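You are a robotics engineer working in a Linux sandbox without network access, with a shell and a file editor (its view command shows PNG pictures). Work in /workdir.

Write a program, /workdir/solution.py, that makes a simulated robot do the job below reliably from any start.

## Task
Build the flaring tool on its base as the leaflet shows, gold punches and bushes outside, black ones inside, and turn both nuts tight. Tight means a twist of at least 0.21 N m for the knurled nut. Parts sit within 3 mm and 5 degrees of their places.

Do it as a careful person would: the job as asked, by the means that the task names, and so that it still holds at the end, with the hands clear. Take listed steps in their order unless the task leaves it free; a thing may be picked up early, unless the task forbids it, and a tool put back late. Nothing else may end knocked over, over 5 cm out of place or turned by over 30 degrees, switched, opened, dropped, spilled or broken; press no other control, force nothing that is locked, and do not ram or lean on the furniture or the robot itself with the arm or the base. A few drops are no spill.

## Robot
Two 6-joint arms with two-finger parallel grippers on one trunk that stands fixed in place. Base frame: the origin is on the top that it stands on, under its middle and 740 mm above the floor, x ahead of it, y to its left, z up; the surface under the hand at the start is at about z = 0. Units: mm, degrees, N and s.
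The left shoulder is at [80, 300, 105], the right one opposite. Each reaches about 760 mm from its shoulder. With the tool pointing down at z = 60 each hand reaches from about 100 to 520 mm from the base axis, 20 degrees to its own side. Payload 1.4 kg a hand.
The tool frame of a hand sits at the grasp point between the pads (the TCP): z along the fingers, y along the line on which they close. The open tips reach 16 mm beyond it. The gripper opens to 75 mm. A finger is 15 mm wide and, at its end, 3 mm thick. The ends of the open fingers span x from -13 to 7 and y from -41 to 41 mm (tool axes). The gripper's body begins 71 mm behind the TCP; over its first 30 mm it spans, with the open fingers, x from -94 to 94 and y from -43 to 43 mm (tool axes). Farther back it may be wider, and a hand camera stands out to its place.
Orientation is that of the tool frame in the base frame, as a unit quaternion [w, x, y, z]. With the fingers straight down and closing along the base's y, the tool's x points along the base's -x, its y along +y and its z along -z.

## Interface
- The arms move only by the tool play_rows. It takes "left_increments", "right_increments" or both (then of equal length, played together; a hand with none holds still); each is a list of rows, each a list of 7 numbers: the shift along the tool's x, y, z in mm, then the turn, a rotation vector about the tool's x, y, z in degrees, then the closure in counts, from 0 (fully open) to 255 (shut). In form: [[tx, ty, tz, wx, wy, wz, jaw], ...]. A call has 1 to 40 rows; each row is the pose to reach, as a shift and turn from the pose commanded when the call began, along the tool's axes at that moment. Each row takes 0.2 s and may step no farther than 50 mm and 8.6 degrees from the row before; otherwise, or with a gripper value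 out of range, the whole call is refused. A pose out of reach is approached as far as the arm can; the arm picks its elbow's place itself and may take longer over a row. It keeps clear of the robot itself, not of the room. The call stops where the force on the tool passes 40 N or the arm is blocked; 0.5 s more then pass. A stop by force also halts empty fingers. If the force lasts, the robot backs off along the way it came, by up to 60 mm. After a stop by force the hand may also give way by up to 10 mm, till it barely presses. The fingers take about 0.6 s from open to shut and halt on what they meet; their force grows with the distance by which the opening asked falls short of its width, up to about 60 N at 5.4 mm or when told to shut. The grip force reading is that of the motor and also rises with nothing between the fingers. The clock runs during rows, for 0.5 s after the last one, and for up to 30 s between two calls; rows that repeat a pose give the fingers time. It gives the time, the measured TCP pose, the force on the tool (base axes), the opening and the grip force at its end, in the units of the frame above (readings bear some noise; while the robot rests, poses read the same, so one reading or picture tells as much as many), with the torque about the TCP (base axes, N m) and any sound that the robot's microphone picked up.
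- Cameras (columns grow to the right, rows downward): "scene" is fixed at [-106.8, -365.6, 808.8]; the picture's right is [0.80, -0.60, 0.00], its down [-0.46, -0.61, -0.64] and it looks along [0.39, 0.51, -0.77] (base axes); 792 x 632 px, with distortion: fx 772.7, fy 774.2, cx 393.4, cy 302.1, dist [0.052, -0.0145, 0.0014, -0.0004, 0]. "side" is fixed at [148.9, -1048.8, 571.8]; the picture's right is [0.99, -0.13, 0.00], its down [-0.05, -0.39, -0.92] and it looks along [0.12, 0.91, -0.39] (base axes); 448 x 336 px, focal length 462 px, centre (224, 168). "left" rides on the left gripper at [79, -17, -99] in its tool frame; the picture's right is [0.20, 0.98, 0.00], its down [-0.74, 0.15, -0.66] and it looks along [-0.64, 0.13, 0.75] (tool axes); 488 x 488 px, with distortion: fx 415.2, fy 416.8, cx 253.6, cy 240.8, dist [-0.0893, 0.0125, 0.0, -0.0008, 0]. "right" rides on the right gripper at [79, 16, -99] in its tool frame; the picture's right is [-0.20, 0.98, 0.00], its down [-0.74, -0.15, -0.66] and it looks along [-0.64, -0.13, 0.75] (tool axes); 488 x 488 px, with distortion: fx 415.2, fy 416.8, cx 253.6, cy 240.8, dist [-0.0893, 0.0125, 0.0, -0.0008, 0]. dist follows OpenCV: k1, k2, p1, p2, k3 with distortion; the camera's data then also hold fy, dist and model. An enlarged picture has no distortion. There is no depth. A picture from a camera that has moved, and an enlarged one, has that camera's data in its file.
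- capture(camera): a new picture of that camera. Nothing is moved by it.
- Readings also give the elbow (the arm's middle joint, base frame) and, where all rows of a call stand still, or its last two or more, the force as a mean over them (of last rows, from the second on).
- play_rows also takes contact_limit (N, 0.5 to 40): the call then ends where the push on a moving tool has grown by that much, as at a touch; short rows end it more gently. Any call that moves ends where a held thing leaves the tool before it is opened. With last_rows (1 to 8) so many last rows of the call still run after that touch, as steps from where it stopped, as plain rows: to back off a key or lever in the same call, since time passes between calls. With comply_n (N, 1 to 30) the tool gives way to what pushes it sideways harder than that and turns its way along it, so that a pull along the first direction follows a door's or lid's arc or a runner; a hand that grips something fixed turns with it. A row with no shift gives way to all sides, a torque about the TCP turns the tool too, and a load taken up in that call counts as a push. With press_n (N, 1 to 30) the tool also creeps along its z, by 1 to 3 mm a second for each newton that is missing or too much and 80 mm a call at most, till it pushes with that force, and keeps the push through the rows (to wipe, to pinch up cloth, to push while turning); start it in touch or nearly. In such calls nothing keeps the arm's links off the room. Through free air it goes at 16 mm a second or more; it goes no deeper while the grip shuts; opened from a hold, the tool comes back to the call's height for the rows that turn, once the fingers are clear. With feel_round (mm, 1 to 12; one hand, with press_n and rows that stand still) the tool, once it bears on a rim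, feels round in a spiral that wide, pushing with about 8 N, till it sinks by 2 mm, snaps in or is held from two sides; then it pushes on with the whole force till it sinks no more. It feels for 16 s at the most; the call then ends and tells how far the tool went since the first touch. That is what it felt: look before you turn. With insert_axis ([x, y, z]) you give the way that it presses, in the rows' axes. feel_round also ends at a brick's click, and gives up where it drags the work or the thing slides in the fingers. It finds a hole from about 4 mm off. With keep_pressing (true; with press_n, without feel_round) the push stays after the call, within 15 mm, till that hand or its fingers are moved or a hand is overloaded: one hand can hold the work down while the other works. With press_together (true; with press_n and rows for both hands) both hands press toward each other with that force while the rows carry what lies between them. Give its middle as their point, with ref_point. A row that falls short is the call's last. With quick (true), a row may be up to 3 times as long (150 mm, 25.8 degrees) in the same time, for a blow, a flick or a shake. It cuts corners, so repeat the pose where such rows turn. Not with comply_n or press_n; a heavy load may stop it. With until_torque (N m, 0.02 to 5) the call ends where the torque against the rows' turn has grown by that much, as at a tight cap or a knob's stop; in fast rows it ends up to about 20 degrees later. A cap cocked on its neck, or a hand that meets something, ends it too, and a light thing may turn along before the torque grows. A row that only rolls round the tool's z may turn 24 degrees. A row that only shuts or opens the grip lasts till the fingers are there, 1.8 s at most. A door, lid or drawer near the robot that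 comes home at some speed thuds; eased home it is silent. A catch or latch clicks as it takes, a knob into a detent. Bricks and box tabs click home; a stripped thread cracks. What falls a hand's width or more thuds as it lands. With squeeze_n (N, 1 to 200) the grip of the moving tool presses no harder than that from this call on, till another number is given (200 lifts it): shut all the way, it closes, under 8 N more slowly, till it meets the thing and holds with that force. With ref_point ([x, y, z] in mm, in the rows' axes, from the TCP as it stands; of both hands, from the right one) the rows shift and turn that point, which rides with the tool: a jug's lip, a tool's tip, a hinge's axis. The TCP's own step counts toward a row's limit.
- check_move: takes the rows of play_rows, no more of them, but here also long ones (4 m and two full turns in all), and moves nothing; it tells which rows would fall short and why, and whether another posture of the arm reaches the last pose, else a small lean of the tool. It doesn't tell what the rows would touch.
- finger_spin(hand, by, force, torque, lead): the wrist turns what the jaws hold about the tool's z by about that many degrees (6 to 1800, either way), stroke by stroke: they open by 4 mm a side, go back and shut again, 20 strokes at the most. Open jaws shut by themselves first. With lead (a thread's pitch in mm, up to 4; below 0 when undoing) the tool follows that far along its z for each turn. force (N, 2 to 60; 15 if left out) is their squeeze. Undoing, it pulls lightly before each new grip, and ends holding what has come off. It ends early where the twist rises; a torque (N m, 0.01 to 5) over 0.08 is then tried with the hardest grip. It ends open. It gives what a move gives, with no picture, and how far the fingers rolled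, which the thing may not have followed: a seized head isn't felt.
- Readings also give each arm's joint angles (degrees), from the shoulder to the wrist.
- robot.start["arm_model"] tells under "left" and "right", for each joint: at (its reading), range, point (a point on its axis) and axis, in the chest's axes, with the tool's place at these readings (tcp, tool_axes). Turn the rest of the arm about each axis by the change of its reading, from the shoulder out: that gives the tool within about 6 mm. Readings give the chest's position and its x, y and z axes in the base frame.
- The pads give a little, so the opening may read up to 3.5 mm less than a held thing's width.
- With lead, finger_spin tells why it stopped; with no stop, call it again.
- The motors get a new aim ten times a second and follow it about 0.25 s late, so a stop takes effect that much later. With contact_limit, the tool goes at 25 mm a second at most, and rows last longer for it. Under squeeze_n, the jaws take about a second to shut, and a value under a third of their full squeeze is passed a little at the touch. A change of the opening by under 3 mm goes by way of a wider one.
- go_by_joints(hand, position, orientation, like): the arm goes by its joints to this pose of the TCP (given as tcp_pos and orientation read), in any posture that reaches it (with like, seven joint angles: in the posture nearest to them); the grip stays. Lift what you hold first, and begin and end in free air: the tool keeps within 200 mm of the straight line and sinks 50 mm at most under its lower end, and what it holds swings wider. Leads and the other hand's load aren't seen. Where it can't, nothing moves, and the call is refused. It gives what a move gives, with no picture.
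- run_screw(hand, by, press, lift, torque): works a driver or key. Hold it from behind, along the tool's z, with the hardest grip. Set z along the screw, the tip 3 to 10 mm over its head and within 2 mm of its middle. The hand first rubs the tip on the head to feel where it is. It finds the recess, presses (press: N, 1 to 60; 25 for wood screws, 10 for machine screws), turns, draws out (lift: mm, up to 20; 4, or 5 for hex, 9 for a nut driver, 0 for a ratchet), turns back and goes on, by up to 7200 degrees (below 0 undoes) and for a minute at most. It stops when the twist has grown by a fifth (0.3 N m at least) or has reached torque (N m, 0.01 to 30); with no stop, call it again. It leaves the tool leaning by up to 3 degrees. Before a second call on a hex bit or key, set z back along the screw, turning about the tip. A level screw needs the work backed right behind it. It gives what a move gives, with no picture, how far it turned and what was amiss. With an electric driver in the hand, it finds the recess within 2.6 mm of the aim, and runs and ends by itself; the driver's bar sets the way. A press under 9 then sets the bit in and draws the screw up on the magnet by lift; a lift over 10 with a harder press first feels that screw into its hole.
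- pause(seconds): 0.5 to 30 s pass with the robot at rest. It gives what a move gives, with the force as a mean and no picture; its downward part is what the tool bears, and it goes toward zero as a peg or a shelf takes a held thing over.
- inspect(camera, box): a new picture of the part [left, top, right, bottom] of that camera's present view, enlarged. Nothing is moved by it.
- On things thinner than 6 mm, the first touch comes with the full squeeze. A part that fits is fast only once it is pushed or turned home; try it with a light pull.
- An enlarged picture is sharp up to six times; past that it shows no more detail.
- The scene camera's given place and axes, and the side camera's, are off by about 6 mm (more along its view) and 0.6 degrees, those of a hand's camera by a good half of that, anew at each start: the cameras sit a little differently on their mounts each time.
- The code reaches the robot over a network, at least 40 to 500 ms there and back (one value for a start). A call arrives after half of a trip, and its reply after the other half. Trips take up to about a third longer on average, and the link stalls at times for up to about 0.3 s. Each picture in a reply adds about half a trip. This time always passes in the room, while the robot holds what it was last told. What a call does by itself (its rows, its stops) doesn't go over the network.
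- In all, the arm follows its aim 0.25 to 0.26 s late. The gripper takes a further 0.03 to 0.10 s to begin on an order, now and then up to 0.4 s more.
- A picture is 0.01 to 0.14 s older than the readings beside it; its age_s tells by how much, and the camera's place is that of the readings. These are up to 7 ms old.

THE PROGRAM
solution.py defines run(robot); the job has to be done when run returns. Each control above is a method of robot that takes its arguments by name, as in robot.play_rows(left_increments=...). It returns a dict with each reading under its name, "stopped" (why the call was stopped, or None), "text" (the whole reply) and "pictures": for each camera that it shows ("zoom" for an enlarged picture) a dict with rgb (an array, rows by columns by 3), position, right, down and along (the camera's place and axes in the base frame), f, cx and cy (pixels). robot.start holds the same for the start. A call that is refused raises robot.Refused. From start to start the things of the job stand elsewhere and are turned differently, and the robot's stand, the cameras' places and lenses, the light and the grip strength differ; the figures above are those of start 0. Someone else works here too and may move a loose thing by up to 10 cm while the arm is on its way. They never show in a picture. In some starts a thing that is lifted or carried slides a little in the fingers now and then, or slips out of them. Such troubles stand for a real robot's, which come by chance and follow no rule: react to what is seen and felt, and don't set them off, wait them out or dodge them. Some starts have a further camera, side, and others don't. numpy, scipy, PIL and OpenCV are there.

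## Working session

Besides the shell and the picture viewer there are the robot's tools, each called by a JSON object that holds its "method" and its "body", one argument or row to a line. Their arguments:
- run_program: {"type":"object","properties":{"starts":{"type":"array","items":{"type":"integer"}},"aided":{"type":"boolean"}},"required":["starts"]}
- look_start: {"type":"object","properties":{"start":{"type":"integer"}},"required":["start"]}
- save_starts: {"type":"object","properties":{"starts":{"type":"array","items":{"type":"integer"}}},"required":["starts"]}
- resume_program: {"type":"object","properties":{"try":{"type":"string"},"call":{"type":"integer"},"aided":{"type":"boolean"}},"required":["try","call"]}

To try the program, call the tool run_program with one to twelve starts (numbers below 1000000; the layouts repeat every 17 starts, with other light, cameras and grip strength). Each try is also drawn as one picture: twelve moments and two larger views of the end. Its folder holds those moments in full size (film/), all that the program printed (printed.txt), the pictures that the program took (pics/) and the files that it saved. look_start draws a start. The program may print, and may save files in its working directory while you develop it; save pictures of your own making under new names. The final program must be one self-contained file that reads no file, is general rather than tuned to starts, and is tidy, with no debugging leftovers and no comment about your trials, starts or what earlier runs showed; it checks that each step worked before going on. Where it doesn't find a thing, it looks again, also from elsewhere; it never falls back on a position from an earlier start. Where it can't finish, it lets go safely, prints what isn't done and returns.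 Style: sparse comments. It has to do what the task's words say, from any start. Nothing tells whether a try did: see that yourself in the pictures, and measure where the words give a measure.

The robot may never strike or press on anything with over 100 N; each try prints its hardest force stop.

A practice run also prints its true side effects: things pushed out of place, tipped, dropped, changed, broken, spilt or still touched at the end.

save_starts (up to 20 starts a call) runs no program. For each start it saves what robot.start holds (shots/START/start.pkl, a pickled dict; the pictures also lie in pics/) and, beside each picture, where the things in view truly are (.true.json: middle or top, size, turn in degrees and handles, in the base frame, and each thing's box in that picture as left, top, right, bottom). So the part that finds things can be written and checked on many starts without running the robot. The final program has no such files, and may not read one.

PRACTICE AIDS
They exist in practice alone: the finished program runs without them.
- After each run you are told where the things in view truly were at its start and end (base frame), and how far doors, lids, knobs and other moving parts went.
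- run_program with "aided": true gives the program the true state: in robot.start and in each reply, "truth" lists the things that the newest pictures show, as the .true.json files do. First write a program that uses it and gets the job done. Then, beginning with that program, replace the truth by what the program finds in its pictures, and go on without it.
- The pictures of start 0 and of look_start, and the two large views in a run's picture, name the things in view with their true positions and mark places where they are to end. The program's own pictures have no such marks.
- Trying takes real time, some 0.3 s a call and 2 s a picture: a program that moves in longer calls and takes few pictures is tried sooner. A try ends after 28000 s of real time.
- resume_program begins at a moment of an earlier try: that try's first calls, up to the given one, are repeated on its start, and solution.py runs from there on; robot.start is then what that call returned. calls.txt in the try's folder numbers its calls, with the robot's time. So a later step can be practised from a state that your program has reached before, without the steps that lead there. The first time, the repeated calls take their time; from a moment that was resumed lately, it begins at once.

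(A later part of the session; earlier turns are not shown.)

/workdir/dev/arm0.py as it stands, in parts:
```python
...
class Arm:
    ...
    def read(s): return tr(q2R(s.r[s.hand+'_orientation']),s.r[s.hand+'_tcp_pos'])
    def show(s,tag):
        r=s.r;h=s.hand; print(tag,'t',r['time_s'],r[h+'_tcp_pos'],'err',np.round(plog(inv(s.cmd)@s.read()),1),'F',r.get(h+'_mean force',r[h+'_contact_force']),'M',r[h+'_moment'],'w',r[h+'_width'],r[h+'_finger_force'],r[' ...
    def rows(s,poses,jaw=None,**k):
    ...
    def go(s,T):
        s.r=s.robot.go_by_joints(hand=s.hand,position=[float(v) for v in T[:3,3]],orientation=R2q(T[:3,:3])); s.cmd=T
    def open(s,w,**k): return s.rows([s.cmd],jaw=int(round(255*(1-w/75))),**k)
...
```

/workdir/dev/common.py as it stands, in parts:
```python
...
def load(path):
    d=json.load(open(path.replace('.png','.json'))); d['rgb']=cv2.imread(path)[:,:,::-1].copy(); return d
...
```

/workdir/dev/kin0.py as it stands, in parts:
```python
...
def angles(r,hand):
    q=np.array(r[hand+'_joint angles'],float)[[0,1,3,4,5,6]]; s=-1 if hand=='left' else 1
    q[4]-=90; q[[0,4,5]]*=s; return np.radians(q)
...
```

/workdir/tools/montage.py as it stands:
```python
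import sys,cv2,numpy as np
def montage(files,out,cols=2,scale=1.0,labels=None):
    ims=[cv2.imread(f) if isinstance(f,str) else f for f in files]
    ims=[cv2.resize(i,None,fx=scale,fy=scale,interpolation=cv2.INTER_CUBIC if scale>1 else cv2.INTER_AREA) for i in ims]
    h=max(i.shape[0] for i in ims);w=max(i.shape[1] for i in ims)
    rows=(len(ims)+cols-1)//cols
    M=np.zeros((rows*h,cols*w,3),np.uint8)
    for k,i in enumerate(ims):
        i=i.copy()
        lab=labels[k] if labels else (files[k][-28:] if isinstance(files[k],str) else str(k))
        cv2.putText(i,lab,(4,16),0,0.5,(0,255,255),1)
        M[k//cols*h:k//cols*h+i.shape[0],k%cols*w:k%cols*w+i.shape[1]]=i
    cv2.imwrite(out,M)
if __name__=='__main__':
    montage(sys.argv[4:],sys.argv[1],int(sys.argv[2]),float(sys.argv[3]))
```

```bash
mkdir -p /workdir/src; cd /workdir/src; cat > a_geo.py <<'E'
import itertools

import cv2
import numpy as np
from numpy.linalg import inv, norm
from scipy.spatial.transform import Rotation


# ---------------------------------------------------------------- geometry (mm, degrees)

def shift(x=0.0, y=0.0, z=0.0):
    x, y, z = np.broadcast_arrays(x, y, z)
    T = np.tile(np.eye(4), x.shape + (1, 1))
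    T[..., 0, 3], T[..., 1, 3], T[..., 2, 3] = x, y, z
    return T


def turn(axis, angle):
    a = np.radians(angle)
    i, j = (axis + 1) % 3, (axis + 2) % 3
    T = np.tile(np.eye(4), np.shape(a) + (1, 1))
    T[..., i, i] = T[..., j, j] = np.cos(a)
    T[..., j, i], T[..., i, j] = np.sin(a), -np.sin(a)
    return T


def frame(R, p):
    T = np.eye(4)
    T[:3, :3], T[:3, 3] = R, p
    return T


def flat(x, y, z, yaw):
    return shift(x, y, z) @ turn(2, yaw)


def from_twist(v):
    return frame(Rotation.from_rotvec(v[3:], degrees=True).as_matrix(), v[:3])


def twist(T):
    return np.concatenate([T[..., :3, 3], Rotation.from_matrix(T[..., :3, :3]).as_rotvec(degrees=True)], -1)


def apply(T, P):
    return np.asarray(P, float) @ np.swapaxes(T[..., :3, :3], -1, -2) + (
        T[..., None, :3, 3] if T.ndim > 2 else T[:3, 3])


def unit(v):
    return v / np.maximum(norm(v, axis=-1, keepdims=True), 1e-12)


def heading(v):
    return np.degrees(np.arctan2(v[..., 1], v[..., 0]))


def angle(a, b):
    return np.degrees(np.arccos(np.clip((unit(a) * unit(b)).sum(-1), -1, 1)))


def wrap(a, period=360):
    return (a + period / 2) % period - period / 2


def grid(*axes):
    return np.array(list(itertools.product(*axes)), float).T


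def along(a, b):
    """A frame midway between two points whose z runs from the first to the second."""
    z = unit(b - a)
    x = unit(np.cross(z, np.eye(3)[np.argmin(abs(z))]))
    return frame(np.stack([x, np.cross(z, x), z], 1), (a + b) / 2)


UP = np.array([0.0, 0.0, 1.0])
DOWN = turn(1, 180)


class Solid:
    """A box, or a cylinder about its z axis."""

    def __init__(self, T, half, rounded=False):
        self.T, self.half, self.rounded = T, np.array(half, float), rounded
        self.extent = abs(T[:3, :3]) @ self.half

    def moved(self, T):
        return Solid(T @ self.T, self.half, self.rounded)

    def local(self, P):
        return (P - self.T[:3, 3]) @ self.T[:3, :3]

    def distance(self, P):
        L = self.local(P)
        d = abs(L) - self.half
        if self.rounded:
            d = np.stack([np.hypot(L[..., 0], L[..., 1]) - self.half[0], d[..., 2]], -1)
        return norm(np.maximum(d, 0), axis=-1) + np.minimum(d.max(-1), 0)

    def blocks(self, P, eye, shrink=0.0):
        o = self.local(P)
        d = self.local(eye) - o
        d = np.where(abs(d) < 1e-9, 1e-9, d)
        half = self.half - shrink
        a, b = (-half - o) / d, (half - o) / d
        near, far = np.minimum(a, b).max(-1), np.maximum(a, b).min(-1)
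        if self.rounded:
            dd = (d[..., :2] ** 2).sum(-1)
            mid = -(o[..., :2] * d[..., :2]).sum(-1) / dd
            w = np.sqrt(np.maximum(mid ** 2 - ((o[..., :2] ** 2).sum(-1) - half[0] ** 2) / dd, 0))
            near, far = np.maximum(near, mid - w), np.minimum(far, mid + w)
        return np.maximum(near, 0) < np.minimum(far, 1)

    def corners(self):
        if self.rounded:
            a, z = grid(np.arange(16) * np.pi / 8, (-1, 1))
            return apply(self.T, np.stack([np.cos(a), np.sin(a), z], 1) * self.half)
        return apply(self.T, grid((-1, 1), (-1, 1), (-1, 1)).T * self.half)


def box(lo, hi):
    lo, hi = np.array(lo, float), np.array(hi, float)
    return Solid(shift(*(lo + hi) / 2), (hi - lo) / 2)


def rod(a, b, r):
    a, b = np.array(a, float), np.array(b, float)
    return Solid(along(a, b), (r, r, norm(b - a) / 2), True)


def clearance(P, radii, solids, cap=12.0):
    """Least gap between each set of spheres P[i] and the solids or the table."""
    gap = np.minimum((P[..., 2] - radii).min(-1), cap)
    reach = radii.max() + cap
    lo, hi = P.min(1) - reach, P.max(1) + reach
    for s in solids:
        c = s.T[:3, 3]
        rows = np.flatnonzero(((c + s.extent > lo) & (c - s.extent < hi)).all(1) & (gap > -1))
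        if len(rows):
            i, j = np.nonzero(P[rows, :, 2] < c[2] + s.extent[2] + radii + cap)
            np.minimum.at(gap, rows[i], s.distance(P[rows[i], j]) - radii[j])
    return gap
E
cat > b_shapes.py <<'E'
from a_geo import *


# ---------------------------------------------------------------- the parts

class Shape:
    """Boxes, turned bodies (x, y, profile of radius and height) and holes (x, y, z, radius, chamfer)."""

    def __init__(self, name, colour, boxes=(), turned=(), holes=(), pitch=0.25):
        self.name, self.colour, self.pitch = name, colour, pitch
        self.solids = [box(lo, hi) for lo, hi in boxes]
        self.barrels, self.profile = [], None
        edges = []
        for lo, hi in boxes:
            for k, si, sj in itertools.product(range(3), (0, 1), (0, 1)):
                i, j = (k + 1) % 3, (k + 2) % 3
                t = np.arange(lo[k] + 1, hi[k] - 1, pitch)
                P = np.zeros((len(t), 3))
                P[:, k], P[:, i], P[:, j] = t, (lo, hi)[si][i], (lo, hi)[sj][j]
                e = np.eye(3)
                edges.append(np.stack(np.broadcast_arrays(P, e[k], e[i] * (2 * si - 1), e[j] * (2 * sj - 1)), 1))
        for x, y, profile in turned:
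            self.profile = p = np.array(profile, float)
            d = unit(np.diff(p, axis=0))
            for k in range(1, len(p) - 1):
                if d[k - 1, 0] * d[k, 1] > d[k - 1, 1] * d[k, 0]:
                    edges.append(self.circle(x, y, *p[k], (d[k - 1, 1], -d[k - 1, 0]), (d[k, 1], -d[k, 0])))
                else:
                    edges.append(self.circle(x, y, *p[k], *[(1, 0)] * 2))
            for k in range(1, len(p) - 2):
                (r, z0), (r1, z1) = p[k], p[k + 1]
                if r == r1 and z1 - z0 > 2:
                    self.barrels.append((x, y, r, z0, z1))
                    self.solids.append(rod((x, y, max(z0 - 1, p[k - 1, 1])), (x, y, min(z1 + 1, p[k + 2, 1])), r))
        for x, y, z, r, chamfer in holes:
            edges.append(self.circle(x, y, r + chamfer, z, (0, 1), (0, 1)))
            if chamfer:
                edges.append(self.circle(x, y, r, z - chamfer, (-0.6, 0.8), (-0.6, 0.8)))
        self.edges = np.concatenate(edges)
        self.hull = np.concatenate([s.corners() for s in self.solids])
        self.lo, self.hi = self.hull.min(0), self.hull.max(0)
        self.round = not boxes

    def circle(self, x, y, r, z, *normals):
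        a = np.arange(0, 2 * np.pi, self.pitch / r)
        e = np.stack([np.cos(a), np.sin(a), 0 * a], 1)
        return np.stack([e * r + (x, y, z), np.cross(UP, e)] + [e * u + UP * v for u, v in normals], 1)

    def outline(self, eye, spacing):
        """Points and tangents of the edges that face an eye."""
        E = self.edges[::max(1, round(spacing / self.pitch))]
        sight = unit(eye - E[:, 0])
        E = E[((E[:, 2:] * sight[:, None]).sum(-1) > 0.03).any(1)]
        P, tangent = [E[:, 0]], [E[:, 1]]
        for x, y, r, z0, z1 in self.barrels:
            far, z = np.hypot(eye[0] - x, eye[1] - y), np.arange(z0 + 0.5, z1 - 0.3, spacing)
            for a in np.arctan2(eye[1] - y, eye[0] - x) + np.arccos(min(r / far, 1)) * np.array([-1, 1]):
                P.append(np.stack(np.broadcast_arrays(x + r * np.cos(a), y + r * np.sin(a), z), 1))
                tangent.append(np.tile(UP, (len(z), 1)))
        return np.concatenate(P), np.concatenate(tangent)


def steps(*parts):
    """The profile of stacked cylinders, each (radius, bottom, top, lower chamfer, upper chamfer)."""
    p = [(0, parts[0][1])]
    for r, z0, z1, c0, c1 in parts:
        p += [(r - c0, z0)] * bool(c0) + [(r, z0 + c0), (r, z1 - c1)] + [(r - c1, z1)] * bool(c1)
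    return p + [(0, parts[-1][2])]


def pin(name, colour, parts, bore=()):
    return Shape(name, colour, turned=[(0, 0, steps(*parts))], holes=[(0, 0, parts[-1][2], *bore)] if bore else [])


def plate(name, colour, size, holes, turned=()):
    x, y, z = size
    return Shape(name, colour, [((-x / 2, -y / 2, 0), (x / 2, y / 2, z))], turned,
                 [(s * u, 0, z, r, 0.9) for u, r in holes for s in (-1, 1)], 0.5)


POST, PIN, OUTER, INNER, POST_TOP = 80, 50, 33, 11, 117
BASE = plate("base", "black", (200, 90, 20), [(PIN, 5.15)],
             [(s * POST, 0, steps((7, 20, 100, 0, 1.5), (5, 100, POST_TOP, 0, 0.8))) for s in (-1, 1)])
DIE_PLATE = plate("die plate", "steel", (120, 40, 14), [(PIN, 5.15), (OUTER, 5.15), (INNER, 5.15)])
PUNCH_PLATE = plate("punch plate", "red", (196, 44, 14), [(POST, 7.3), (OUTER, 4.15), (INNER, 4.15)])
BACKING_PLATE = plate("backing plate", "steel", (196, 44, 8), [(POST, 7.3)])
DOWEL = pin("dowel", "steel", [(5, 0, 40, 1, 1)])
COLLAR = pin("collar", "gold", [(14, 0, 10, 0, 0)], (7.25, 0.8))
SPRING = pin("spring", "blue", [(12.5, 0, 38, 0, 0)], (7.5, 0))
NUT = pin("nut", "black", [(16, 0, 12, 0, 0)], (5, 0))
BUSH = {c: pin(c + " bush", c, [(5, 0, 13, 0.8, 0), (7, 13, 23, 0, 0)]) for c in ("gold", "black")}
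PUNCH = {c: pin(c + " punch", c, [(1.5, 0, 12, 0, 0), (4, 12, 30, 0, 0), (6, 30, 40, 0, 0)]) for c in ("gold", "black")}
BOARD = Shape("board", "wood", [((-104, -104, 0), (104, 104, 35))], pitch=0.5,
              holes=[(-26, y, 35, 4.2, 0.9) for y in (-78, -26, 26, 78)] + [(26, y, 35, 5.2, 0.9) for y in (-78, 78)])
BOARD_STOCK = ([(BUSH["gold" if y > 0 else "black"], -78, y, 22) for y in (-78, -26, 26, 78)]
               + [(shape, x, s * y, 35) for shape, x, y in ((COLLAR, 26, 26), (SPRING, 78, 26), (NUT, 78, 78))
                  for s in (-1, 1)])


class Thing:
    def __init__(self, shape, T):
        self.shape, self.T = shape, T

    @property
    def centre(self):
        return apply(self.T, (self.shape.lo + self.shape.hi) / 2)

    def solids(self):
        return [s.moved(self.T) for s in self.shape.solids]


def solids_of(things):
    return [s for t in things for s in t.solids()]
E
cat > c_vision.py <<'E'
from b_shapes import *


# ---------------------------------------------------------------- pictures and model fitting

def camera_pose(picture):
    u, _, vt = np.linalg.svd(np.array([picture["right"], picture["down"], picture["along"]], float).T)
    return frame(u @ vt, picture["position"])


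class View:
    def __init__(self, picture, T=None):
        self.T = camera_pose(picture) if T is None else T
        self.f = np.array([picture["f"], picture.get("fy", picture["f"])])
        self.c = np.array([picture["cx"], picture["cy"]])
        self.dist = picture.get("dist")
        self.rgb = np.asarray(picture["rgb"], np.uint8)
        self.size = np.array(self.rgb.shape[1::-1])
        self.tone = cv2.GaussianBlur(16 * np.sqrt(self.rgb.astype(np.float32) + 8), (0, 0), 0.7)
        self.mask = np.zeros(self.rgb.shape[:2], np.uint8)

    @property
    def eye(self):
        return self.T[:3, 3]

    def lens(self, x):
        if self.dist is not None:
            k1, k2, p1, p2, k3 = self.dist
            a, b = x[..., 0], x[..., 1]
            r = a * a + b * b
            k = 1 + np.minimum(r, 1.5) * (k1 + np.minimum(r, 1.5) * (k2 + r * k3))
            x = np.stack([a * k + 2 * p1 * a * b + p2 * (r + 2 * a * a),
                          b * k + 2 * p2 * a * b + p1 * (r + 2 * b * b)], -1)
        return x * self.f + self.c

    def project(self, P):
        X = (P - self.eye) @ self.T[:3, :3]
        return self.lens(np.clip(X[..., :2] / np.maximum(X[..., 2:], 1), -6, 6))

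    def ray(self, uv):
        x = (uv - self.c) / self.f
        for _ in range(6):
            x = x - (self.lens(x) - uv) / self.f
        return unit(np.concatenate([x, np.ones_like(x[..., :1])], -1) @ self.T[:3, :3].T)

    def ground(self, uv, z=0.0):
        d = self.ray(uv)
        return self.eye + d * (z - self.eye[2]) / np.minimum(d[..., 2:], -0.02)

    def scale(self, point):
        return self.f[0] / norm(point - self.eye)

    def shows(self, uv, border=3):
        ok = ((uv > border) & (uv < self.size - 1 - border)).all(-1)
        ok[ok] = self.mask[uv[ok, 1].astype(int), uv[ok, 0].astype(int)] == 0
        return ok

    def paint(self, hulls, canvas=None):
        """The silhouette of convex bodies, each given by its corners."""
        canvas = np.zeros_like(self.mask) if canvas is None else canvas
        for H in hulls:
            H = H[(H - self.eye) @ self.T[:3, 2] > 8]
            if len(H) > 2:
                cv2.fillConvexPoly(canvas, cv2.convexHull(np.int32(self.project(H) * 4)), 1, shift=2)
        return canvas

    def profiles(self, uv, n, reach):
        s = np.arange(-reach - 1, reach + 1.01, 0.5)
        total = 0
        for side in (-1.5, 0, 1.5):
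            at = np.float32(uv[:, None] + s[:, None] * n[:, None] + side * (n[:, None, ::-1] * (1, -1)))
            total = total + cv2.remap(self.tone, at[..., 0], at[..., 1], cv2.INTER_LINEAR,
                                      borderMode=cv2.BORDER_REPLICATE) / 3
        return s[1:-1], np.sqrt(((total[:, 2:] - total[:, :-2]) ** 2).mean(2))

    def edge_peaks(self, uv, n, reach):
        s, g = self.profiles(uv, n, np.ceil(reach) + 1)
        left, mid, right = g[:, :-2], g[:, 1:-1], g[:, 2:]
        peak = (mid >= left) & (mid > right) & (mid > 2)
        offset = s[1:-1] + 0.25 * (left - right) / np.minimum(left - 2 * mid + right, -1e-6)
        return np.where(peak, offset, 0), np.where(peak, mid / (mid + 6), 0)


def hidden(P, eye, solids, shrink=0.0):
    out = np.zeros(len(P), bool)
    if len(P):
        sight = unit(P - eye)
        axis = unit(sight.mean(0))
        cone = angle(sight, axis).max()
        for s in solids:
            to = s.T[:3, 3] - eye
            if angle(to, axis) < cone + 90 * norm(s.half) / norm(to):
                out |= s.blocks(P, eye, shrink)
    return out


def visible_edges(view, things, others=(), pixels=4.0):
    spacing = pixels / view.scale(things[0].centre)
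    P, tangent = [], []
    for t in things:
        p, d = t.shape.outline(apply(inv(t.T), view.eye), spacing)
        P.append(apply(t.T, p))
        tangent.append(d @ t.T[:3, :3].T)
    P, tangent = np.concatenate(P), np.concatenate(tangent)
    ok = view.shows(view.project(P))
    P, tangent = P[ok], tangent[ok]
    ok = ~hidden(P + unit(view.eye - P) * 1.2, view.eye, solids_of(things) + list(others), 0.3)
    P, tangent = P[ok], tangent[ok]
    uv = view.project(P)
    return P, uv, unit(view.project(P + 0.05 * tangent) - uv)[:, ::-1] * (-1, 1)


def best_shift(view, uv, n, reach):
    """The shift of the picture, within reach, that lays most of these edges on edges."""
    if not hasattr(view, "fields"):
        tone = cv2.GaussianBlur(view.tone, (0, 0), 1.2)
        gx, gy = cv2.Sobel(tone, -1, 1, 0) / 8, cv2.Sobel(tone, -1, 0, 1) / 8
        xx, xy, yy = (gx * gx).mean(2), (gx * gy).mean(2), (gy * gy).mean(2)
        view.fields = [np.float32((xx * c * c + 2 * xy * c * s + yy * s * s) / (xx + yy + 6)) ** 2
                       for c, s in zip(np.cos(np.arange(8) * np.pi / 8), np.sin(np.arange(8) * np.pi / 8))]
    votes = np.zeros((2 * reach + 1,) * 2, np.float32)
    bins = np.round(heading(n) / 22.5).astype(int) % 8
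    for k, field in enumerate(view.fields):
        field = np.pad(field, reach, constant_values=0.05)
        for u, v in np.round(uv[bins == k]).astype(int):
            votes += field[v:v + 2 * reach + 1, u:u + 2 * reach + 1]
    return np.array(np.unravel_index(votes.argmax(), votes.shape))[::-1] - reach


class Fit:
    """Lays the edges of a rigid group of things on the edges in some views.

    sigma holds the prior spread of shift and turn along the given axes; reach is how far (mm) the
    edges may be off, and search how far a first coarse pass may move them.
    """

    def __init__(self, views, things, sigma, others=(), axes=np.eye(3), reach=3.0, search=0.0):
        self.pivot = F = frame(axes, things[0].centre)
        prior = np.diag(1 / np.square(sigma, dtype=float))
        x, self.info, self.support, self.count, self.marks = np.zeros(6), np.zeros((6, 6)), 0.0, 0, []
        if search:
            x = self.coarse(views[0], things, others, search, sigma)
        for shrink in (1, 0.6, 0.35, 0.2, 0.1, 0):
            D = F @ from_twist(x) @ inv(F)
            group = [Thing(t.shape, D @ t.T) for t in things]
            data = []
            for view in views:
                P, uv, n = visible_edges(view, group, others)
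                if len(P):
                    width = max(reach * shrink * view.scale(F[:3, 3]), 1.3, 0.2 * view.scale(F[:3, 3]))
                    data.append((view, apply(inv(D @ F), P), uv, n, width, *view.edge_peaks(uv, n, width)))
            if not data:
                break
            for _ in range(3):
                self.info, pull, self.marks = np.zeros((6, 6)), np.zeros(6), []
                for view, P, uv, n, width, offset, strength in data:
                    at = [(view.project(apply(F @ from_twist(x + d), P)) * n).sum(1)
                          for d in np.eye(7, 6, -1) * 0.01]
                    J = (np.array(at[1:]) - at[0]).T / 0.01
                    error = offset - (at[0] - (uv * n).sum(1))[:, None]
                    like = strength * np.exp(-2 * (error / width) ** 2)
                    pick = np.arange(len(P)), like.argmax(1)
                    weight = like[pick] / (4 + width ** 2 / 2)
                    self.info += (J.T * weight) @ J
                    pull += J.T @ (weight * error[pick])
                    self.marks.append((view, uv, like[pick]))
                x = x + np.linalg.solve(self.info + prior, pull - prior @ x)
        if self.marks:
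            like = np.concatenate([m[2] for m in self.marks])
            self.support, self.count = (like > 0.15).mean(), len(like)
        self.move = F @ from_twist(x) @ inv(F)
        self.T = self.move @ things[0].T
        self.spread = np.sqrt(np.diag(inv(self.info + prior)))

    def coarse(self, view, things, others, search, sigma):
        P, uv, n = visible_edges(view, things, others, 5)
        if len(P) < 5:
            return np.zeros(6)
        centre = P.mean(0)
        d = best_shift(view, uv, n, int(search * view.scale(centre)) + 1)
        J = np.stack([view.project(centre + a) - view.project(centre) for a in self.pivot[:3, :3].T], 1)
        C = np.diag(np.square(sigma[:3], dtype=float))
        return np.r_[C @ J.T @ np.linalg.solve(J @ C @ J.T + 0.01 * np.eye(2), d), 0, 0, 0]
E
cat > d_arm.py <<'E'
from c_vision import *


# ---------------------------------------------------------------- the arms

JOINT_LO, JOINT_HI = np.array([-100, -70, 18, -86, -80, -116]), np.array([100, 110, 165, 86.5, 80, 116])
SHOULDER, UPPER_ARM, FOREARM, CRANK, WRIST, TOOL = 20.1, 263.7, 252.1, 13.73, 73.4, (44.0, 0.0, 166.3)
TIP, FULL_OPEN = 16.0, 75.0
# Sections of a finger: z, least x, thickness.
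FINGER = np.array([(16, -3.7, 2.5), (6, -13, 4.5), (-10, -28, 8), (-25, -42, 15), (-42, -62, 22),
                   (-51, -93, 26), (-62, -93, 26)])
FINGER_FRONT = 7.0


def finger_spheres():
    rows = []
    for z in (15.6, 12, 6, 0, -8, -16, -25, -34, -42, -51, -60):
        back, thick = (np.interp(-z, -FINGER[:, 0], FINGER[:, k]) for k in (1, 2))
        margin = 0.4 + (15.6 - z) * 0.05
        for x in np.linspace(back, FINGER_FRONT, int((FINGER_FRONT - back) / (4 + margin * 2)) + 2):
            rows += [(x, y, z, margin) for y in np.linspace(margin * 0.8, thick, 2 + int(thick / 13))]
    return np.array(rows)


def body_spheres(side):
    rows = [(x, y, -73, 14) for x in np.linspace(-83, -3, 8) for y in np.linspace(-34, 34, 7)]
    rows += [(-44, 0, z, 36) for z in (-105, -130)] + [(-44, y, -166, 42) for y in (-15, 15)]
    rows += [(87, -18 * side, -107, 21)] + [(x, -0.2 * x * side, -120, 14) for x in (0, 20, 40, 60, 75)]
    return np.array(rows, float)


FINGER_SPHERES = finger_spheres()
LINK_SPHERES = {1: [(0, 0, z, 52) for z in (60, 130, 200, 264)],
                2: [(-60, 0, z, 50) for z in (30, 90, 150, 200, 245)] + [(0, 0, 0, 52)],
                3: [(0, 0, 30, 42), (-45, 0, 73, 42), (45, 0, 73, 42)]}


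class Trouble(Exception):
    """A step that did not work and may be tried again."""


class Arm:
    """Joint angles and poses are true ones here, unless they are called read."""

    def __init__(self, robot, name):
        self.robot, self.name, self.side = robot, name, 1 if name == "left" else -1
        self.axis = np.array([60.0, 300.0 * self.side, 105.0])
        self.reply, self.jaw, self.load = robot.start, 0, None
        self.aim = self.read = self.reading()
        self.given_mount = inv(self.read) @ camera_pose(robot.start["pictures"][name])
        self.errors = np.zeros(16)
        self.body = body_spheres(self.side)

    def reading(self):
        w, x, y, z = self.reply[self.name + "_orientation"]
        return frame(Rotation.from_quat([x, y, z, w]).as_matrix(), self.reply[self.name + "_tcp_pos"])

    @property
    def width(self):
        return self.reply[self.name + "_width"]

    @property
    def mount(self):
        return from_twist(np.r_[self.errors[10:13], 0, 0, 0]) @ self.given_mount @ from_twist(
            np.r_[0, 0, 0, self.errors[13:]])

    @property
    def q(self):
        q = self.solve(self.read)
        return q + self.bend(q)

    @property
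    def pose(self):
        return self.links(self.q)[-1]

    def links(self, q):
        q = np.moveaxis(np.asarray(q, float), -1, 0)
        crank = np.radians(CRANK)
        L = [shift(*self.axis) @ turn(2, q[0]) @ shift(x=SHOULDER)]
        L.append(L[0] @ turn(1, q[1]))
        L.append(L[1] @ shift(z=UPPER_ARM) @ turn(1, q[2]))
        L.append(L[2] @ shift(-FOREARM * np.sin(crank), 0, FOREARM * np.cos(crank)) @ turn(1, q[3]))
        L.append(L[3] @ shift(z=WRIST) @ turn(0, q[4]))
        return L + [L[4] @ turn(2, q[5]) @ shift(*TOOL)]

    def solve(self, T):
        W = T[..., :3, 3] - T[..., :3, :3] @ TOOL - self.axis
        yaw = heading(W)
        R = turn(2, -yaw) @ T
        pitch = np.arctan2(R[..., 0, 2], R[..., 2, 2]) % (2 * np.pi)
        r = np.hypot(W[..., 0], W[..., 1]) - SHOULDER - WRIST * np.sin(pitch)
        z = W[..., 2] - WRIST * np.cos(pitch)
        bent = np.arccos(np.clip((r * r + z * z - UPPER_ARM ** 2 - FOREARM ** 2) / (2 * UPPER_ARM * FOREARM), -1, 1))
        q1 = np.degrees(np.arctan2(r, z) - np.arctan2(FOREARM * np.sin(bent), UPPER_ARM + FOREARM * np.cos(bent)))
        q2 = np.degrees(bent) + CRANK
        return np.stack([yaw, q1, q2, np.degrees(pitch) - q1 - q2, -np.degrees(np.arcsin(R[..., 1, 2].clip(-1, 1))),
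                         np.degrees(np.arctan2(R[..., 1, 0], R[..., 1, 1]))], -1)

    def slack(self, q):
        """Degrees left to the nearest joint limit."""
        q = q - self.errors[:6] - np.r_[0, self.errors[6:10], 0] * (0, 8, 4, 0, 0, 0)
        return np.minimum(q - JOINT_LO, JOINT_HI - q).min(-1)

    def gravity(self, q):
        L = self.links(q)
        at = [T[..., :3, 3] for T in L]
        masses = [(1.4, (at[1] + at[2]) / 2), (1.0, (at[2] + at[3]) / 2), (0.8, (at[3] + at[4]) / 2),
                  (0.8, at[4] + 70 * L[5][..., :3, 2])]
        return np.stack([sum(m * (np.cross(p - at[j], -0.00981 * UP) * L[j][..., :3, int(j < 4)]).sum(-1)
                             for m, p in masses[j - 1:]) for j in range(1, 5)], -1)

    def bend(self, q):
        """True less read joint angles: an offset and a sag under the arm's weight."""
        out = np.zeros(np.shape(q)) + self.errors[:6]
        out[..., 1:5] += self.errors[6:10] * self.gravity(q)
        return out

    def as_read(self, q):
        return self.links(q - self.bend(q - self.bend(q)))[-1]

    def hand_spheres(self, width):
        half = FINGER_SPHERES + (0, width / 2, 0, 0)
        return np.concatenate([half, half * (1, -1, 1, 1), self.body])

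    def hand_hulls(self, T):
        hulls = [apply(T, grid((-94, 8), (-46, 46), (-62, -85)).T)]
        for sign, (a, b) in itertools.product((-1, 1), zip(FINGER, FINGER[1:])):
            hulls.append(apply(T, [(x, sign * (self.width / 2 + y), z) for z, back, thick in (a, b)
                                   for x in (back, FINGER_FRONT) for y in (0, thick)]))
        return hulls

    def solids(self):
        L = self.links(self.q)
        at = [T[:3, 3] for T in L]
        knee = apply(L[2], (-60, 0, 0))
        return [rod(self.axis * (1, 1, 0), self.axis + 40 * UP, 58), rod(at[1], apply(L[1], (0, 0, 310)), 52),
                rod(knee - 40 * L[2][:3, 2], at[3] + 35 * L[2][:3, 2], 52),
                box((-88, -45, -35), (88, 45, 110)).moved(L[3]),
                box((-96, -66, -170), (10, 66, -20)).moved(L[5]), box((-45, -50, -25), (9, 50, 17)).moved(L[5]),
                box((0, -34, -130), (104, 34, -90)).moved(L[5])]

    def gaps(self, q, solids, width, load=None):
        """Clearance of the arm, with what it holds, at each row of joint angles."""
        L = self.links(q)
        S = self.hand_spheres(width) if load is None else np.concatenate([self.hand_spheres(width), load])
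        P = [apply(L[5], S[:, :3])] + [apply(L[k], np.array(v)[:, :3]) for k, v in LINK_SPHERES.items()]
        radii = np.concatenate([S[:, 3]] + [np.array(v)[:, 3] for v in LINK_SPHERES.values()])
        return clearance(np.concatenate(P, 1), radii, solids)

    def take(self, reply):
        self.reply = reply
        self.read = self.reading()

    def play(self, poses, **options):
        """Sends read poses as rows; returns why the arm stopped, if it did."""
        for first in range(0, len(poses), 40):
            part = np.array(poses[first:first + 40])
            rows = [[round(float(v), 3) for v in row] + [self.jaw] for row in twist(inv(self.aim) @ part)]
            self.take(self.robot.play_rows(**{self.name + "_increments": rows}, **options))
            if self.reply["stopped"]:
                self.aim = self.read
                return self.reply["stopped"]
            self.aim = part[-1]
        return None

    def follow(self, path, step=44.0, hold=1, **options):
        """Goes through waypoints in joint space, easing in and out."""
        path = np.concatenate([[self.solve(self.aim)], [q - self.bend(q - self.bend(q)) for q in path]])
        at = np.linspace(0, len(path) - 1, 1 + max(60, 3 * len(path)))
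        spread = lambda t: np.stack([np.interp(t, np.arange(len(path)), q) for q in path.T], -1)
        T = self.links(spread(at))[-1]
        d = twist(inv(T[:-1]) @ T[1:])
        rows = np.r_[0, np.cumsum(np.maximum(norm(d[:, :3], axis=1) / step, norm(d[:, 3:], axis=1) / 7.6) + 1e-9)]
        n = int(rows[-1] + 0.95) + 1
        pace = np.minimum(1, 0.55 * np.minimum(np.arange(1, n + 1), np.arange(n, 0, -1)))
        T = self.links(spread(np.interp(np.cumsum(pace) / pace.sum() * rows[-1], rows, at)))[-1]
        return self.play(list(T) + [T[-1]] * hold, **options)

    def line(self, T, start=None):
        start = self.pose if start is None else start
        d = twist(inv(start) @ T)
        n = int(max(norm(d[:3]) / 10, norm(d[3:]) / 4)) + 1
        return self.solve(np.array([start @ from_twist(d * (k + 1) / n) for k in range(n)]))

    def set_jaws(self, width, **options):
        self.jaw = int(round(255 * (1 - np.clip(width / FULL_OPEN, 0, 1))))
        return self.play([self.aim], **options)

    def look(self, box=None):
        if box is None:
            picture = self.robot.capture(camera=self.name)["pictures"][self.name]
        else:
            picture = self.robot.inspect(camera=self.name, box=[int(v) for v in box])["pictures"]["zoom"]
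        return self.view_of(picture)

    def view_of(self, picture):
        self.read = camera_pose(picture) @ inv(self.given_mount)
        tool = self.pose
        view = View(picture, tool @ self.mount)
        view.arm, view.read, view.tool = self, self.read, tool
        view.mask = cv2.dilate(view.paint(self.hand_hulls(tool)), np.ones((3, 3)),
                               iterations=int(1 + view.f[0] / 200))
        return view
E
python -c "
from d_arm import *
import pickle
class R: start=pickle.load(open('../shots/3/start.pkl','rb'))
for h in ('left','right'):
    a=Arm(R,h); print(a.q,R.start[h+'_joint angles'],abs(a.pose-a.read).max(),a.gravity(a.q),len(a.hand_spheres(20)), twist(a.given_mount))
"
```

```text
[ 59.00493925   1.24858411 101.77837772  76.85679641  -0.47206488
  58.66164447] [-59.0, 1.2, 0.0, 101.8, 76.9, 90.4, -58.7] 1.1368683772161603e-13 [5.38200618e+00 5.19598865e+00 2.86751844e-03 4.52616402e-03] 492 [ 78.80128267 -16.4298029  -99.73108556 -34.40959349 -28.15215972
  74.75441939]
[ 0.24403166 24.86140857 72.81322093 81.9794495  -0.34161141  0.47424571] [0.2, 24.9, 0.0, 72.8, 82.1, 89.7, 0.4] 5.684341886080802e-14 [8.76213334e+00 5.17306784e+00 8.53338544e-03 3.27533919e-03] 492 [  78.35764973   15.8908166  -101.0773005   -29.52308148  -36.2534216
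   96.81413053]
```

```bash
cd /workdir; python - <<'E'
import sys; sys.path[:0]=['dev','tools']
from common import *
from montage import montage
a=pickle.load(open('shots/2/start.pkl','rb'))['pictures']
b=pickle.load(open('shots/11/start.pkl','rb'))['pictures']
montage([a['scene']['rgb'][:,:,::-1],cv2.resize(a['side']['rgb'][:,:,::-1],None,fx=1.76,fy=1.76)],'viz/m1.png',2,1.0)
print(json.load(open('shots/2/pics/000_scene.true.json')) if os.path.exists('shots/2/pics/000_scene.true.json') else os.listdir('shots/2/pics'))
E
```

```text
{'time_s': 0.0, 'things': [{'name': 'tool base', 'centre': [369.0, 121.0, 58.0], 'size': [200.0, 90.0, 117.0], 'yaw': -90.0, 'tilt': 0, 'foot_top_z': [0.0, 117.0], 'box': [293, 200, 365, 357]}, {'name': 'die plate', 'centre': [318.0, -160.0, 17.0], 'size': [120.0, 40.0, 14.0], 'yaw': 147.0, 'tilt': 10, 'foot_top_z': [0.0, 35.0], 'box': [307, 113, 383, 165]}, {'name': 'punch plate', 'centre': [455.0, -233.0, 29.0], 'size': [196.0, 44.0, 14.0], 'yaw': -84.0, 'tilt': 0, 'foot_top_z': [22.0, 36.0], 'box': [238, 62, 282, 157]}, {'name': 'backing plate', 'centre': [540.0, -224.0, 26.0], 'size': [196.0, 44.0, 8.0], 'yaw': -84.0, 'tilt': 0, 'foot_top_z': [22.0, 30.0], 'box': [189, 72, 229, 166]}, {'name': 'gold die bush', 'centre': [291.0, 474.0, 34.0], 'size': [14.0, 14.0, 23.0], 'yaw': -82.0, 'tilt': 0, 'foot_top_z': [22.0, 45.0], 'box': [405, 515, 417, 528]}, {'name': 'gold punch', 'centre': [254.0, -7.0, 5.0], 'size': [12.0, 12.0, 40.0], 'yaw': -137.0, 'tilt': 83, 'foot_top_z': [-5.0, 14.0], 'box': [384, 208, 405, 224]}, {'name': 'black die bush', 'centre': [306.0, 371.0, 34.0], 'size': [14.0, 14.0, 23.0], 'yaw': -82.0, 'tilt': 0, 'foot_top_z': [22.0, 45.0], 'box': [383, 435, 394, 448]}, {'name': 'black punch', 'centre': [635.0, 454.0, 5.0], 'size':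 [12.0, 12.0, 40.0], 'yaw': 143.0, 'tilt': 83, 'foot_top_z': [-5.0, 14.0], 'box': [116, 532, 142, 564]}, {'name': 'black die bush', 'centre': [313.0, 320.0, 34.0], 'size': [14.0, 14.0, 23.0], 'yaw': -82.0, 'tilt': 0, 'foot_top_z': [22.0, 45.0], 'box': [374, 398, 384, 410]}, {'name': 'black punch', 'centre': [442.0, 217.0, 5.0], 'size': [12.0, 12.0, 40.0], 'yaw': 12.0, 'tilt': 83, 'foot_top_z': [-5.0, 14.0], 'box': [273, 341, 286, 368]}, {'name': 'gold die bush', 'centre': [298.0, 423.0, 34.0], 'size': [14.0, 14.0, 23.0], 'yaw': -82.0, 'tilt': 0, 'foot_top_z': [22.0, 45.0], 'box': [394, 474, 405, 487]}, {'name': 'gold punch', 'centre': [239.0, 108.0, 5.0], 'size': [12.0, 12.0, 40.0], 'yaw': -168.0, 'tilt': 83, 'foot_top_z': [-5.0, 14.0], 'box': [407, 265, 421, 287]}, {'name': 'dowel pin', 'centre': [440.0, 261.0, 20.0], 'size': [10.0, 10.0, 40.0], 'yaw': 117.0, 'tilt': 0, 'foot_top_z': [0.0, 40.0], 'box': [277, 370, 288, 388]}, {'name': 'brass collar', 'centre': [401.0, 438.0, 40.0], 'size': [28.0, 28.0, 10.0], 'yaw': -82.0, 'tilt': 0, 'foot_top_z': [35.0, 45.0], 'box': [306, 490, 330, 515]}, {'name': 'die spring', 'centre': [453.0, 445.0, 54.0], 'size': [25.0, 25.0, 38.0], 'yaw': -82.0, 'tilt': 0, 'foot_top_z': [35.0, 73.0], 'box': [261, 496, 287, 525]}, {'name': 'dowel pin', 'centre': [491.0, 233.0, 20.0], 'size': [10.0, 10.0, 40.0], 'yaw': -115.0, 'tilt': 0, 'foot_top_z': [0.0, 40.0], 'box': [238, 356, 250, 373]}]}
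```

View /workdir/viz/m1.png

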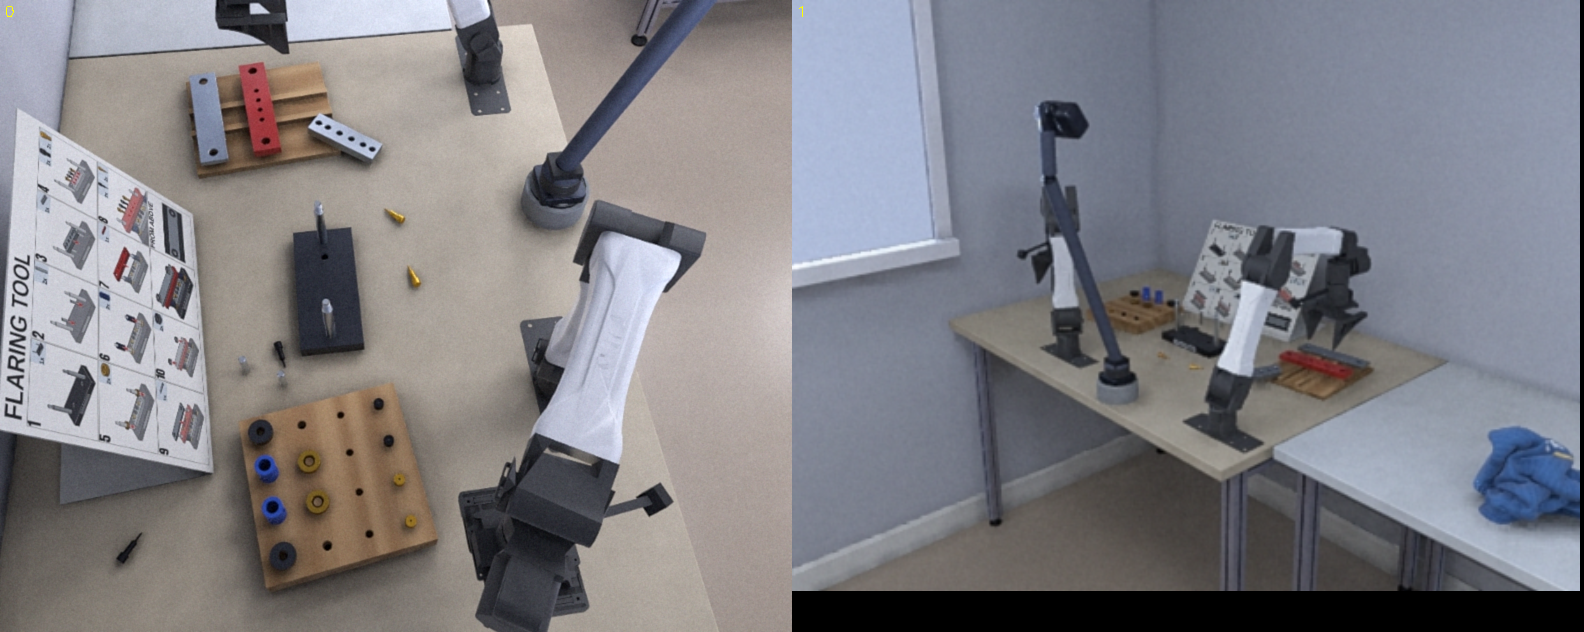

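```bash
cd /workdir; python - <<'E'
import sys; sys.path[:0]=['src','tools']
from d_arm import *
import pickle
from montage import montage
from scipy.optimize import least_squares
ims=[]
for s in (1,11,15,13):
    v=View(pickle.load(open(f'shots/{s}/start.pkl','rb'))['pictures']['scene'])
    im=v.rgb[:,:,::-1].copy()
    for x in range(0,792,50): cv2.line(im,(x,0),(x,5),(0,0,255)); cv2.putText(im,str(x),(x,14),0,0.3,(0,0,255))
    ims.append(im[:330])
montage(ims,'viz/m1.png',2,1.0)
E
```

```text
(no output)
```

View /workdir/viz/m1.png

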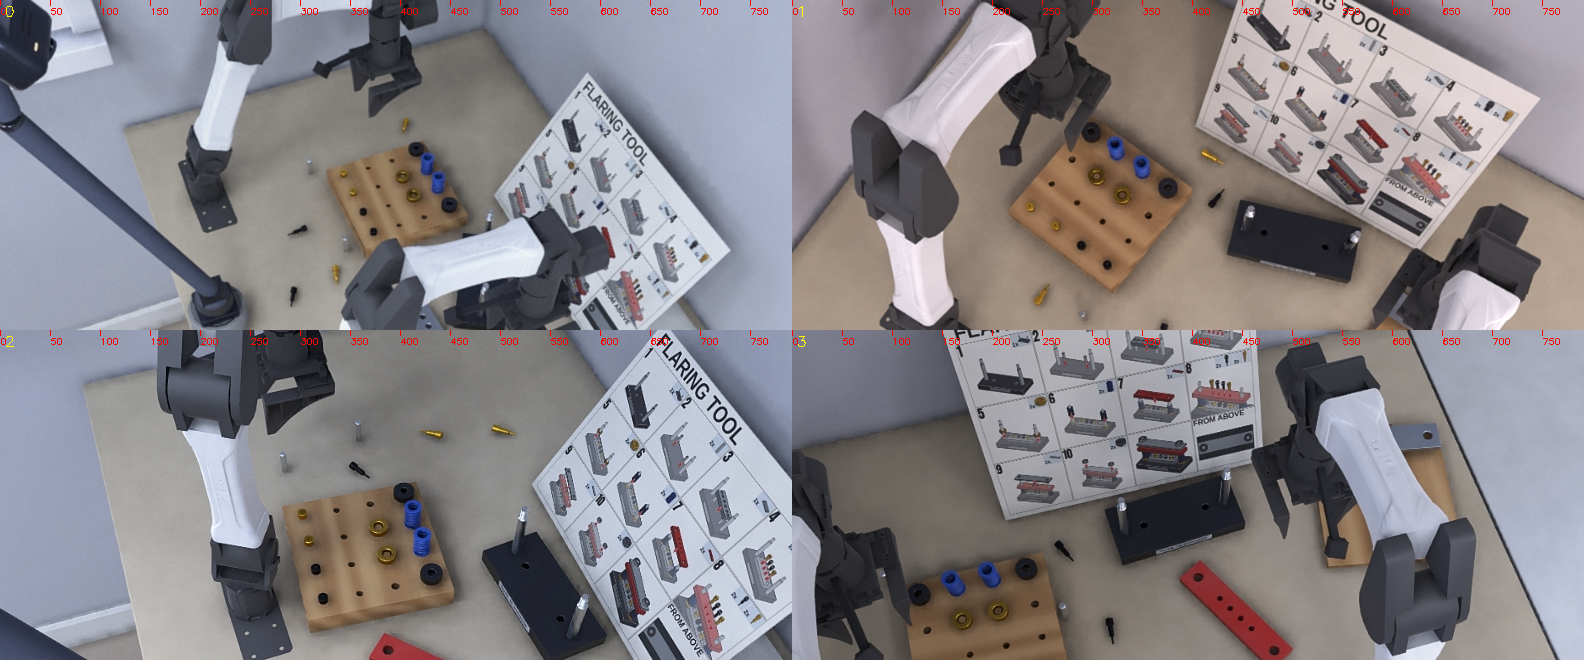

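```bash
cd /workdir; python - <<'E'
import sys; sys.path[:0]=['src','tools']
from d_arm import *
import pickle
from scipy.optimize import least_squares
for s,pts in ((11,{(1,0):(1196-792,128),(-1,0):(1419-792,249),(-1,1):(1540-792,98)}),(1,{(1,0):(493,190),(1,1):(587,72),(-1,1):(730,250)}),(2,{(1,0):(212,472),(-1,0):(197,215),(-1,1):(17,110)})):
    v=View(pickle.load(open(f'shots/{s}/start.pkl','rb'))['pictures']['scene'])
    def res(p):
        T=flat(p[0],p[1],0,p[2])@turn(1,p[3])
        return np.r_[np.concatenate([v.project(apply(T,[0,k[0]*p[4]/2,k[1]*p[5]]))-u for k,u in pts.items()]),p[2]*0.05]
    r=least_squares(res,[580,0,0,25,420,297]); print(s,r.x.round(1),r.fun.round(1))
E
```

```text
11 [575.2 -67.    1.3  27.7 411.5 300. ] [ 0.  -0.  -0.   0.  -0.   0.   0.1]
1 [ 5.751e+02 -1.192e+02  1.000e-01  3.280e+01  4.270e+02  2.914e+02] [-0. -0.  0. -0. -0.  0.  0.]
2 [557.  182.5   3.   30.9 414.4 304.2] [-0.   0.   0.  -0.   0.  -0.   0.2]
```

```bash
cd /workdir/src; cat > e_paths.py <<'E'
from d_arm import *


# ---------------------------------------------------------------- free moves and viewpoints

JOINT_WEIGHT = np.array([1.0, 1.0, 0.8, 0.6, 0.6, 0.5])


def travel(a, b):
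    return norm((a - b) * JOINT_WEIGHT, axis=-1)


def path_is_free(arm, way, solids, ends):
    """Far from its two ends a path needs more room than the ends themselves have."""
    q = np.concatenate([np.linspace(a, b, int(travel(a, b) / 1.5) + 2) for a, b in zip(way, way[1:])])
    tcp = arm.links(q)[-1][:, :3, 3]
    need = np.minimum(9, np.minimum(ends[0] - 0.8 + 0.1 * norm(tcp - tcp[0], axis=1),
                                    ends[1] - 0.8 + 0.1 * norm(tcp - tcp[-1], axis=1)))
    return all((arm.gaps(q[k::5], solids, arm.width, arm.load) >= need[k::5]).all() for k in range(min(5, len(q))))


def route(arm, start, goal, solids):
    ends = arm.gaps(np.array([start, goal]), solids, arm.width, arm.load)

    def raised(q, by):
        T = shift(z=by) @ arm.links(q)[-1]
        up = arm.solve(T)
        if arm.slack(up) < 0:
            up = np.clip(up, JOINT_LO + arm.errors[:6], JOINT_HI + arm.errors[:6] - 2)
        return up

    def tucked(q):
        return np.array([q[0], -15, 100, 75, q[4], q[5]])

    leave = [[], [raised(start, 35)], [raised(start, 80)], [raised(start, 130)], [raised(start, 60), tucked(start)]]
    enter = [[], [raised(goal, 35)], [raised(goal, 80)], [raised(goal, 130)], [tucked(goal), raised(goal, 60)]]
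    ways = [np.array([start] + a + b + [goal]) for a in leave for b in enter]
    ways.sort(key=lambda w: travel(w[1:], w[:-1]).sum())
    for way in ways:
        if path_is_free(arm, way, solids, ends):
            return way[1:]
    rng = np.random.default_rng(0)
    for _ in range(150):
        via = [np.clip(q + rng.normal(0, 1, 6) * (12, 12, 12, 12, 20, 30) - (0, 10, 0, 0, 0, 0),
                       JOINT_LO + 6, JOINT_HI - 6) for q in (start, goal)]
        if path_is_free(arm, np.array([start] + via + [goal]), solids, ends):
            return via + [goal]
    raise Trouble("no free path for the %s arm" % arm.name)


def viewpoints(arm, point, distances):
    """Joint angles that show a point above the fingers, and the slant of each line of sight."""
    yaw, pitch, lean, far = grid(np.arange(0, 360, 15), (-30, -15, 0, 15, 30), (-30, -15, 0, 15, 30), distances)
    T = turn(2, yaw) @ DOWN @ turn(1, pitch) @ turn(0, lean)
    at = arm.mount[:3, 3] + far[:, None] * (arm.mount[:3, :3] @ unit(np.array([0, -0.2, 1])))
    T[:, :3, 3] = point - (T[:, :3, :3] @ at[..., None])[..., 0]
    q = arm.solve(T)
    ok = arm.slack(q) > 2
    eyes = (T[ok] @ arm.mount)[:, :3, 3]
    return q[ok], eyes, angle(eyes - point, UP)


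def first_free(arm, q, cost, solids, width, need=9.0, load=None):
    order = np.argsort(cost)
    order = order[np.isfinite(cost[order])]
    for part in np.array_split(order, len(order) // 60 + 1) if len(order) else ():
        free = part[arm.gaps(q[part], solids, width, load) >= need]
        if len(free):
            return free[0]
    return None
E
mkdir -p ../dev; cat > ../dev/truth.py <<'E'
import sys; sys.path.insert(0,'/workdir/src')
from e_paths import *
NAMES={'tool base':BASE,'die plate':DIE_PLATE,'punch plate':PUNCH_PLATE,'backing plate':BACKING_PLATE,'dowel pin':DOWEL,'brass collar':COLLAR,'die spring':SPRING,
 'gold die bush':BUSH['gold'],'black die bush':BUSH['black'],'gold punch':PUNCH['gold'],'black punch':PUNCH['black']}
import json,glob,pickle
def layout(s):
    out=[]
    for f in glob.glob(f'/workdir/shots/{s%17}/pics/*.true.json'):
        for t in json.load(open(f))['things']:
            if not any(o['name']==t['name'] and norm(np.subtract(o['centre'],t['centre']))<3 for o in out): out.append(t)
    return out
def board_pose(L):
    b=[t for t in L if 'bush' in t['name']]; yaw=b[0]['yaw']+90
    g=[t for t in b if 'gold' in t['name']]; k=[t for t in b if 'black' in t['name']]
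    R=turn(2,yaw); loc=apply(inv(R),[t['centre'] for t in b]); x=loc[:,0].mean()+78
    if len(g)==2: y=max(apply(inv(R),[t['centre'] for t in g])[:,1])-78
    elif len(k)==2: y=min(apply(inv(R),[t['centre'] for t in k])[:,1])+78
    else: y=loc[:,1].mean()
    return R@shift(x,y,0)
def base_pose(L):
    t=[t for t in L if t['name']=='tool base'][0]; return flat(*t['centre'][:2],0,t['yaw'])
E
cd ..; python - <<'E'
import sys; sys.path[:0]=['dev']
from truth import *
for s in range(17):
    L=layout(s); print(s,twist(board_pose(L))[[0,1,5]].round(),len(L))
E
cat > solution.py <<'E'
import sys; sys.path.insert(0,'/workdir/dev')
from truth import *
import os,time
def park(arm,scene):
    X,Y=grid(np.arange(120,640,20.),np.arange(-520,620,20.)); P=np.stack([X,Y,0*X],1)
    best=[]
    for yaw in (-30,0,30,60):
        for q in ((-40,135,62),(-15,125,55),(-55,120,80)):
            q=np.array([yaw*arm.side,*q,0,0.]); keep=arm.read; arm.read=arm.links(q)[-1]
            best.append((hidden(P,scene.eye,arm.solids()).sum()-yaw*0.3,list(q))); arm.read=keep
    return np.array(min(best)[1])
def run(robot):
    s=int(os.getcwd().split('start')[-1]); L=layout(s); B=board_pose(L); A=base_pose(L)
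    log=[]; t0=time.time(); out=open('log.txt','w')
    scene=View(robot.start['pictures']['scene'])
    arms=[Arm(robot,h) for h in ('left','right')]
    things=[Thing(BOARD,B),Thing(BASE,A)]+[Thing(sh,B@shift(x,y,z)) for sh,x,y,z in BOARD_STOCK]
    room=[box((530,-400,0),(900,500,300)),box((-300,max(B[1,3]+340,500),0),(900,1200,900)),rod((0,0,0),(0,0,110),60),rod((0,0,60),(-170,0,560),30),box((100,-600,0),(600,700,120))]
    def go(a,q,hold=3):
        o=arms[1-arms.index(a)]
        r=a.follow(route(a,a.q,q,room+o.solids()),hold=hold)
        print(a.name,a.reply['time_s'],r,q.round(),twist(inv(a.aim)@a.read).round(1),a.reply[a.name+'_contact_force'],file=out,flush=True)
    def snap(a,tag,box=None):
        p=(robot.capture(camera=a.name)['pictures'][a.name] if box is None else robot.inspect(camera=a.name,box=box)['pictures']['zoom'])
        log.append((tag,a.name,a.reply,p,a.aim))
    P=[park(a,scene) for a in arms]
    for a,q in zip(arms,P): go(a,q,1)
    for a in arms: a.take(arms[1].reply)
    log.append(('scene','scene',arms[1].reply,robot.capture(camera='scene')['pictures']['scene'],None))
    for i in range(3):
        for j in range(3):
            x=int(i*(792-290)/2); y=int(j*(632-231)/2)
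            log.append(('tile','scene',arms[1].reply,robot.inspect(camera='scene',box=[x,y,x+290,y+231])['pictures']['zoom'],None))
    for a,p in zip(arms,P):
        seen=[]; o=arms[1-arms.index(a)]
        for k in range(8):
            tgt=(B if a.side>0 and k%3!=2 else A)[:3,3]+30*UP
            q,eyes,slant=viewpoints(a,tgt,(280,340,420))
            cost=np.maximum(slant-45,0)*3+travel(q,a.q)*0.15+norm(eyes-tgt,axis=1)*0.1
            if seen: cost-=np.min([travel(q,v) for v in seen],0)
            i=first_free(a,q,cost,room+o.solids(),75)
            if i is None: print('noview',file=out); continue
            seen.append(q[i]); go(a,q[i]); snap(a,'cal')
            if k==0: snap(a,'tips',[110,100,400,390])
        go(a,p,1)
    pickle.dump((robot.start,log),open('log.pkl','wb')); print(time.time()-t0,file=out)
E
```

```text
0 [395. 380.   0.] 16
1 [395. 130.   0.] 16
2 [379. 408.   8.] 16
3 [345. 430.   0.] 16
4 [322. 137.   2.] 16
5 [412. 269.   0.] 16
6 [345. 330.   0.] 16
7 [395. 380.   0.] 16
8 [415. 172.   4.] 16
9 [345. 430.   0.] 16
10 [395. 380.   0.] 16
11 [375. 203.  -6.] 16
12 [377. 250.  -3.] 16
13 [395. 180.   0.] 16
14 [379. 274.  -2.] 16
15 [238. 316.  -5.] 16
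16 [405. 382.   2.] 16
```

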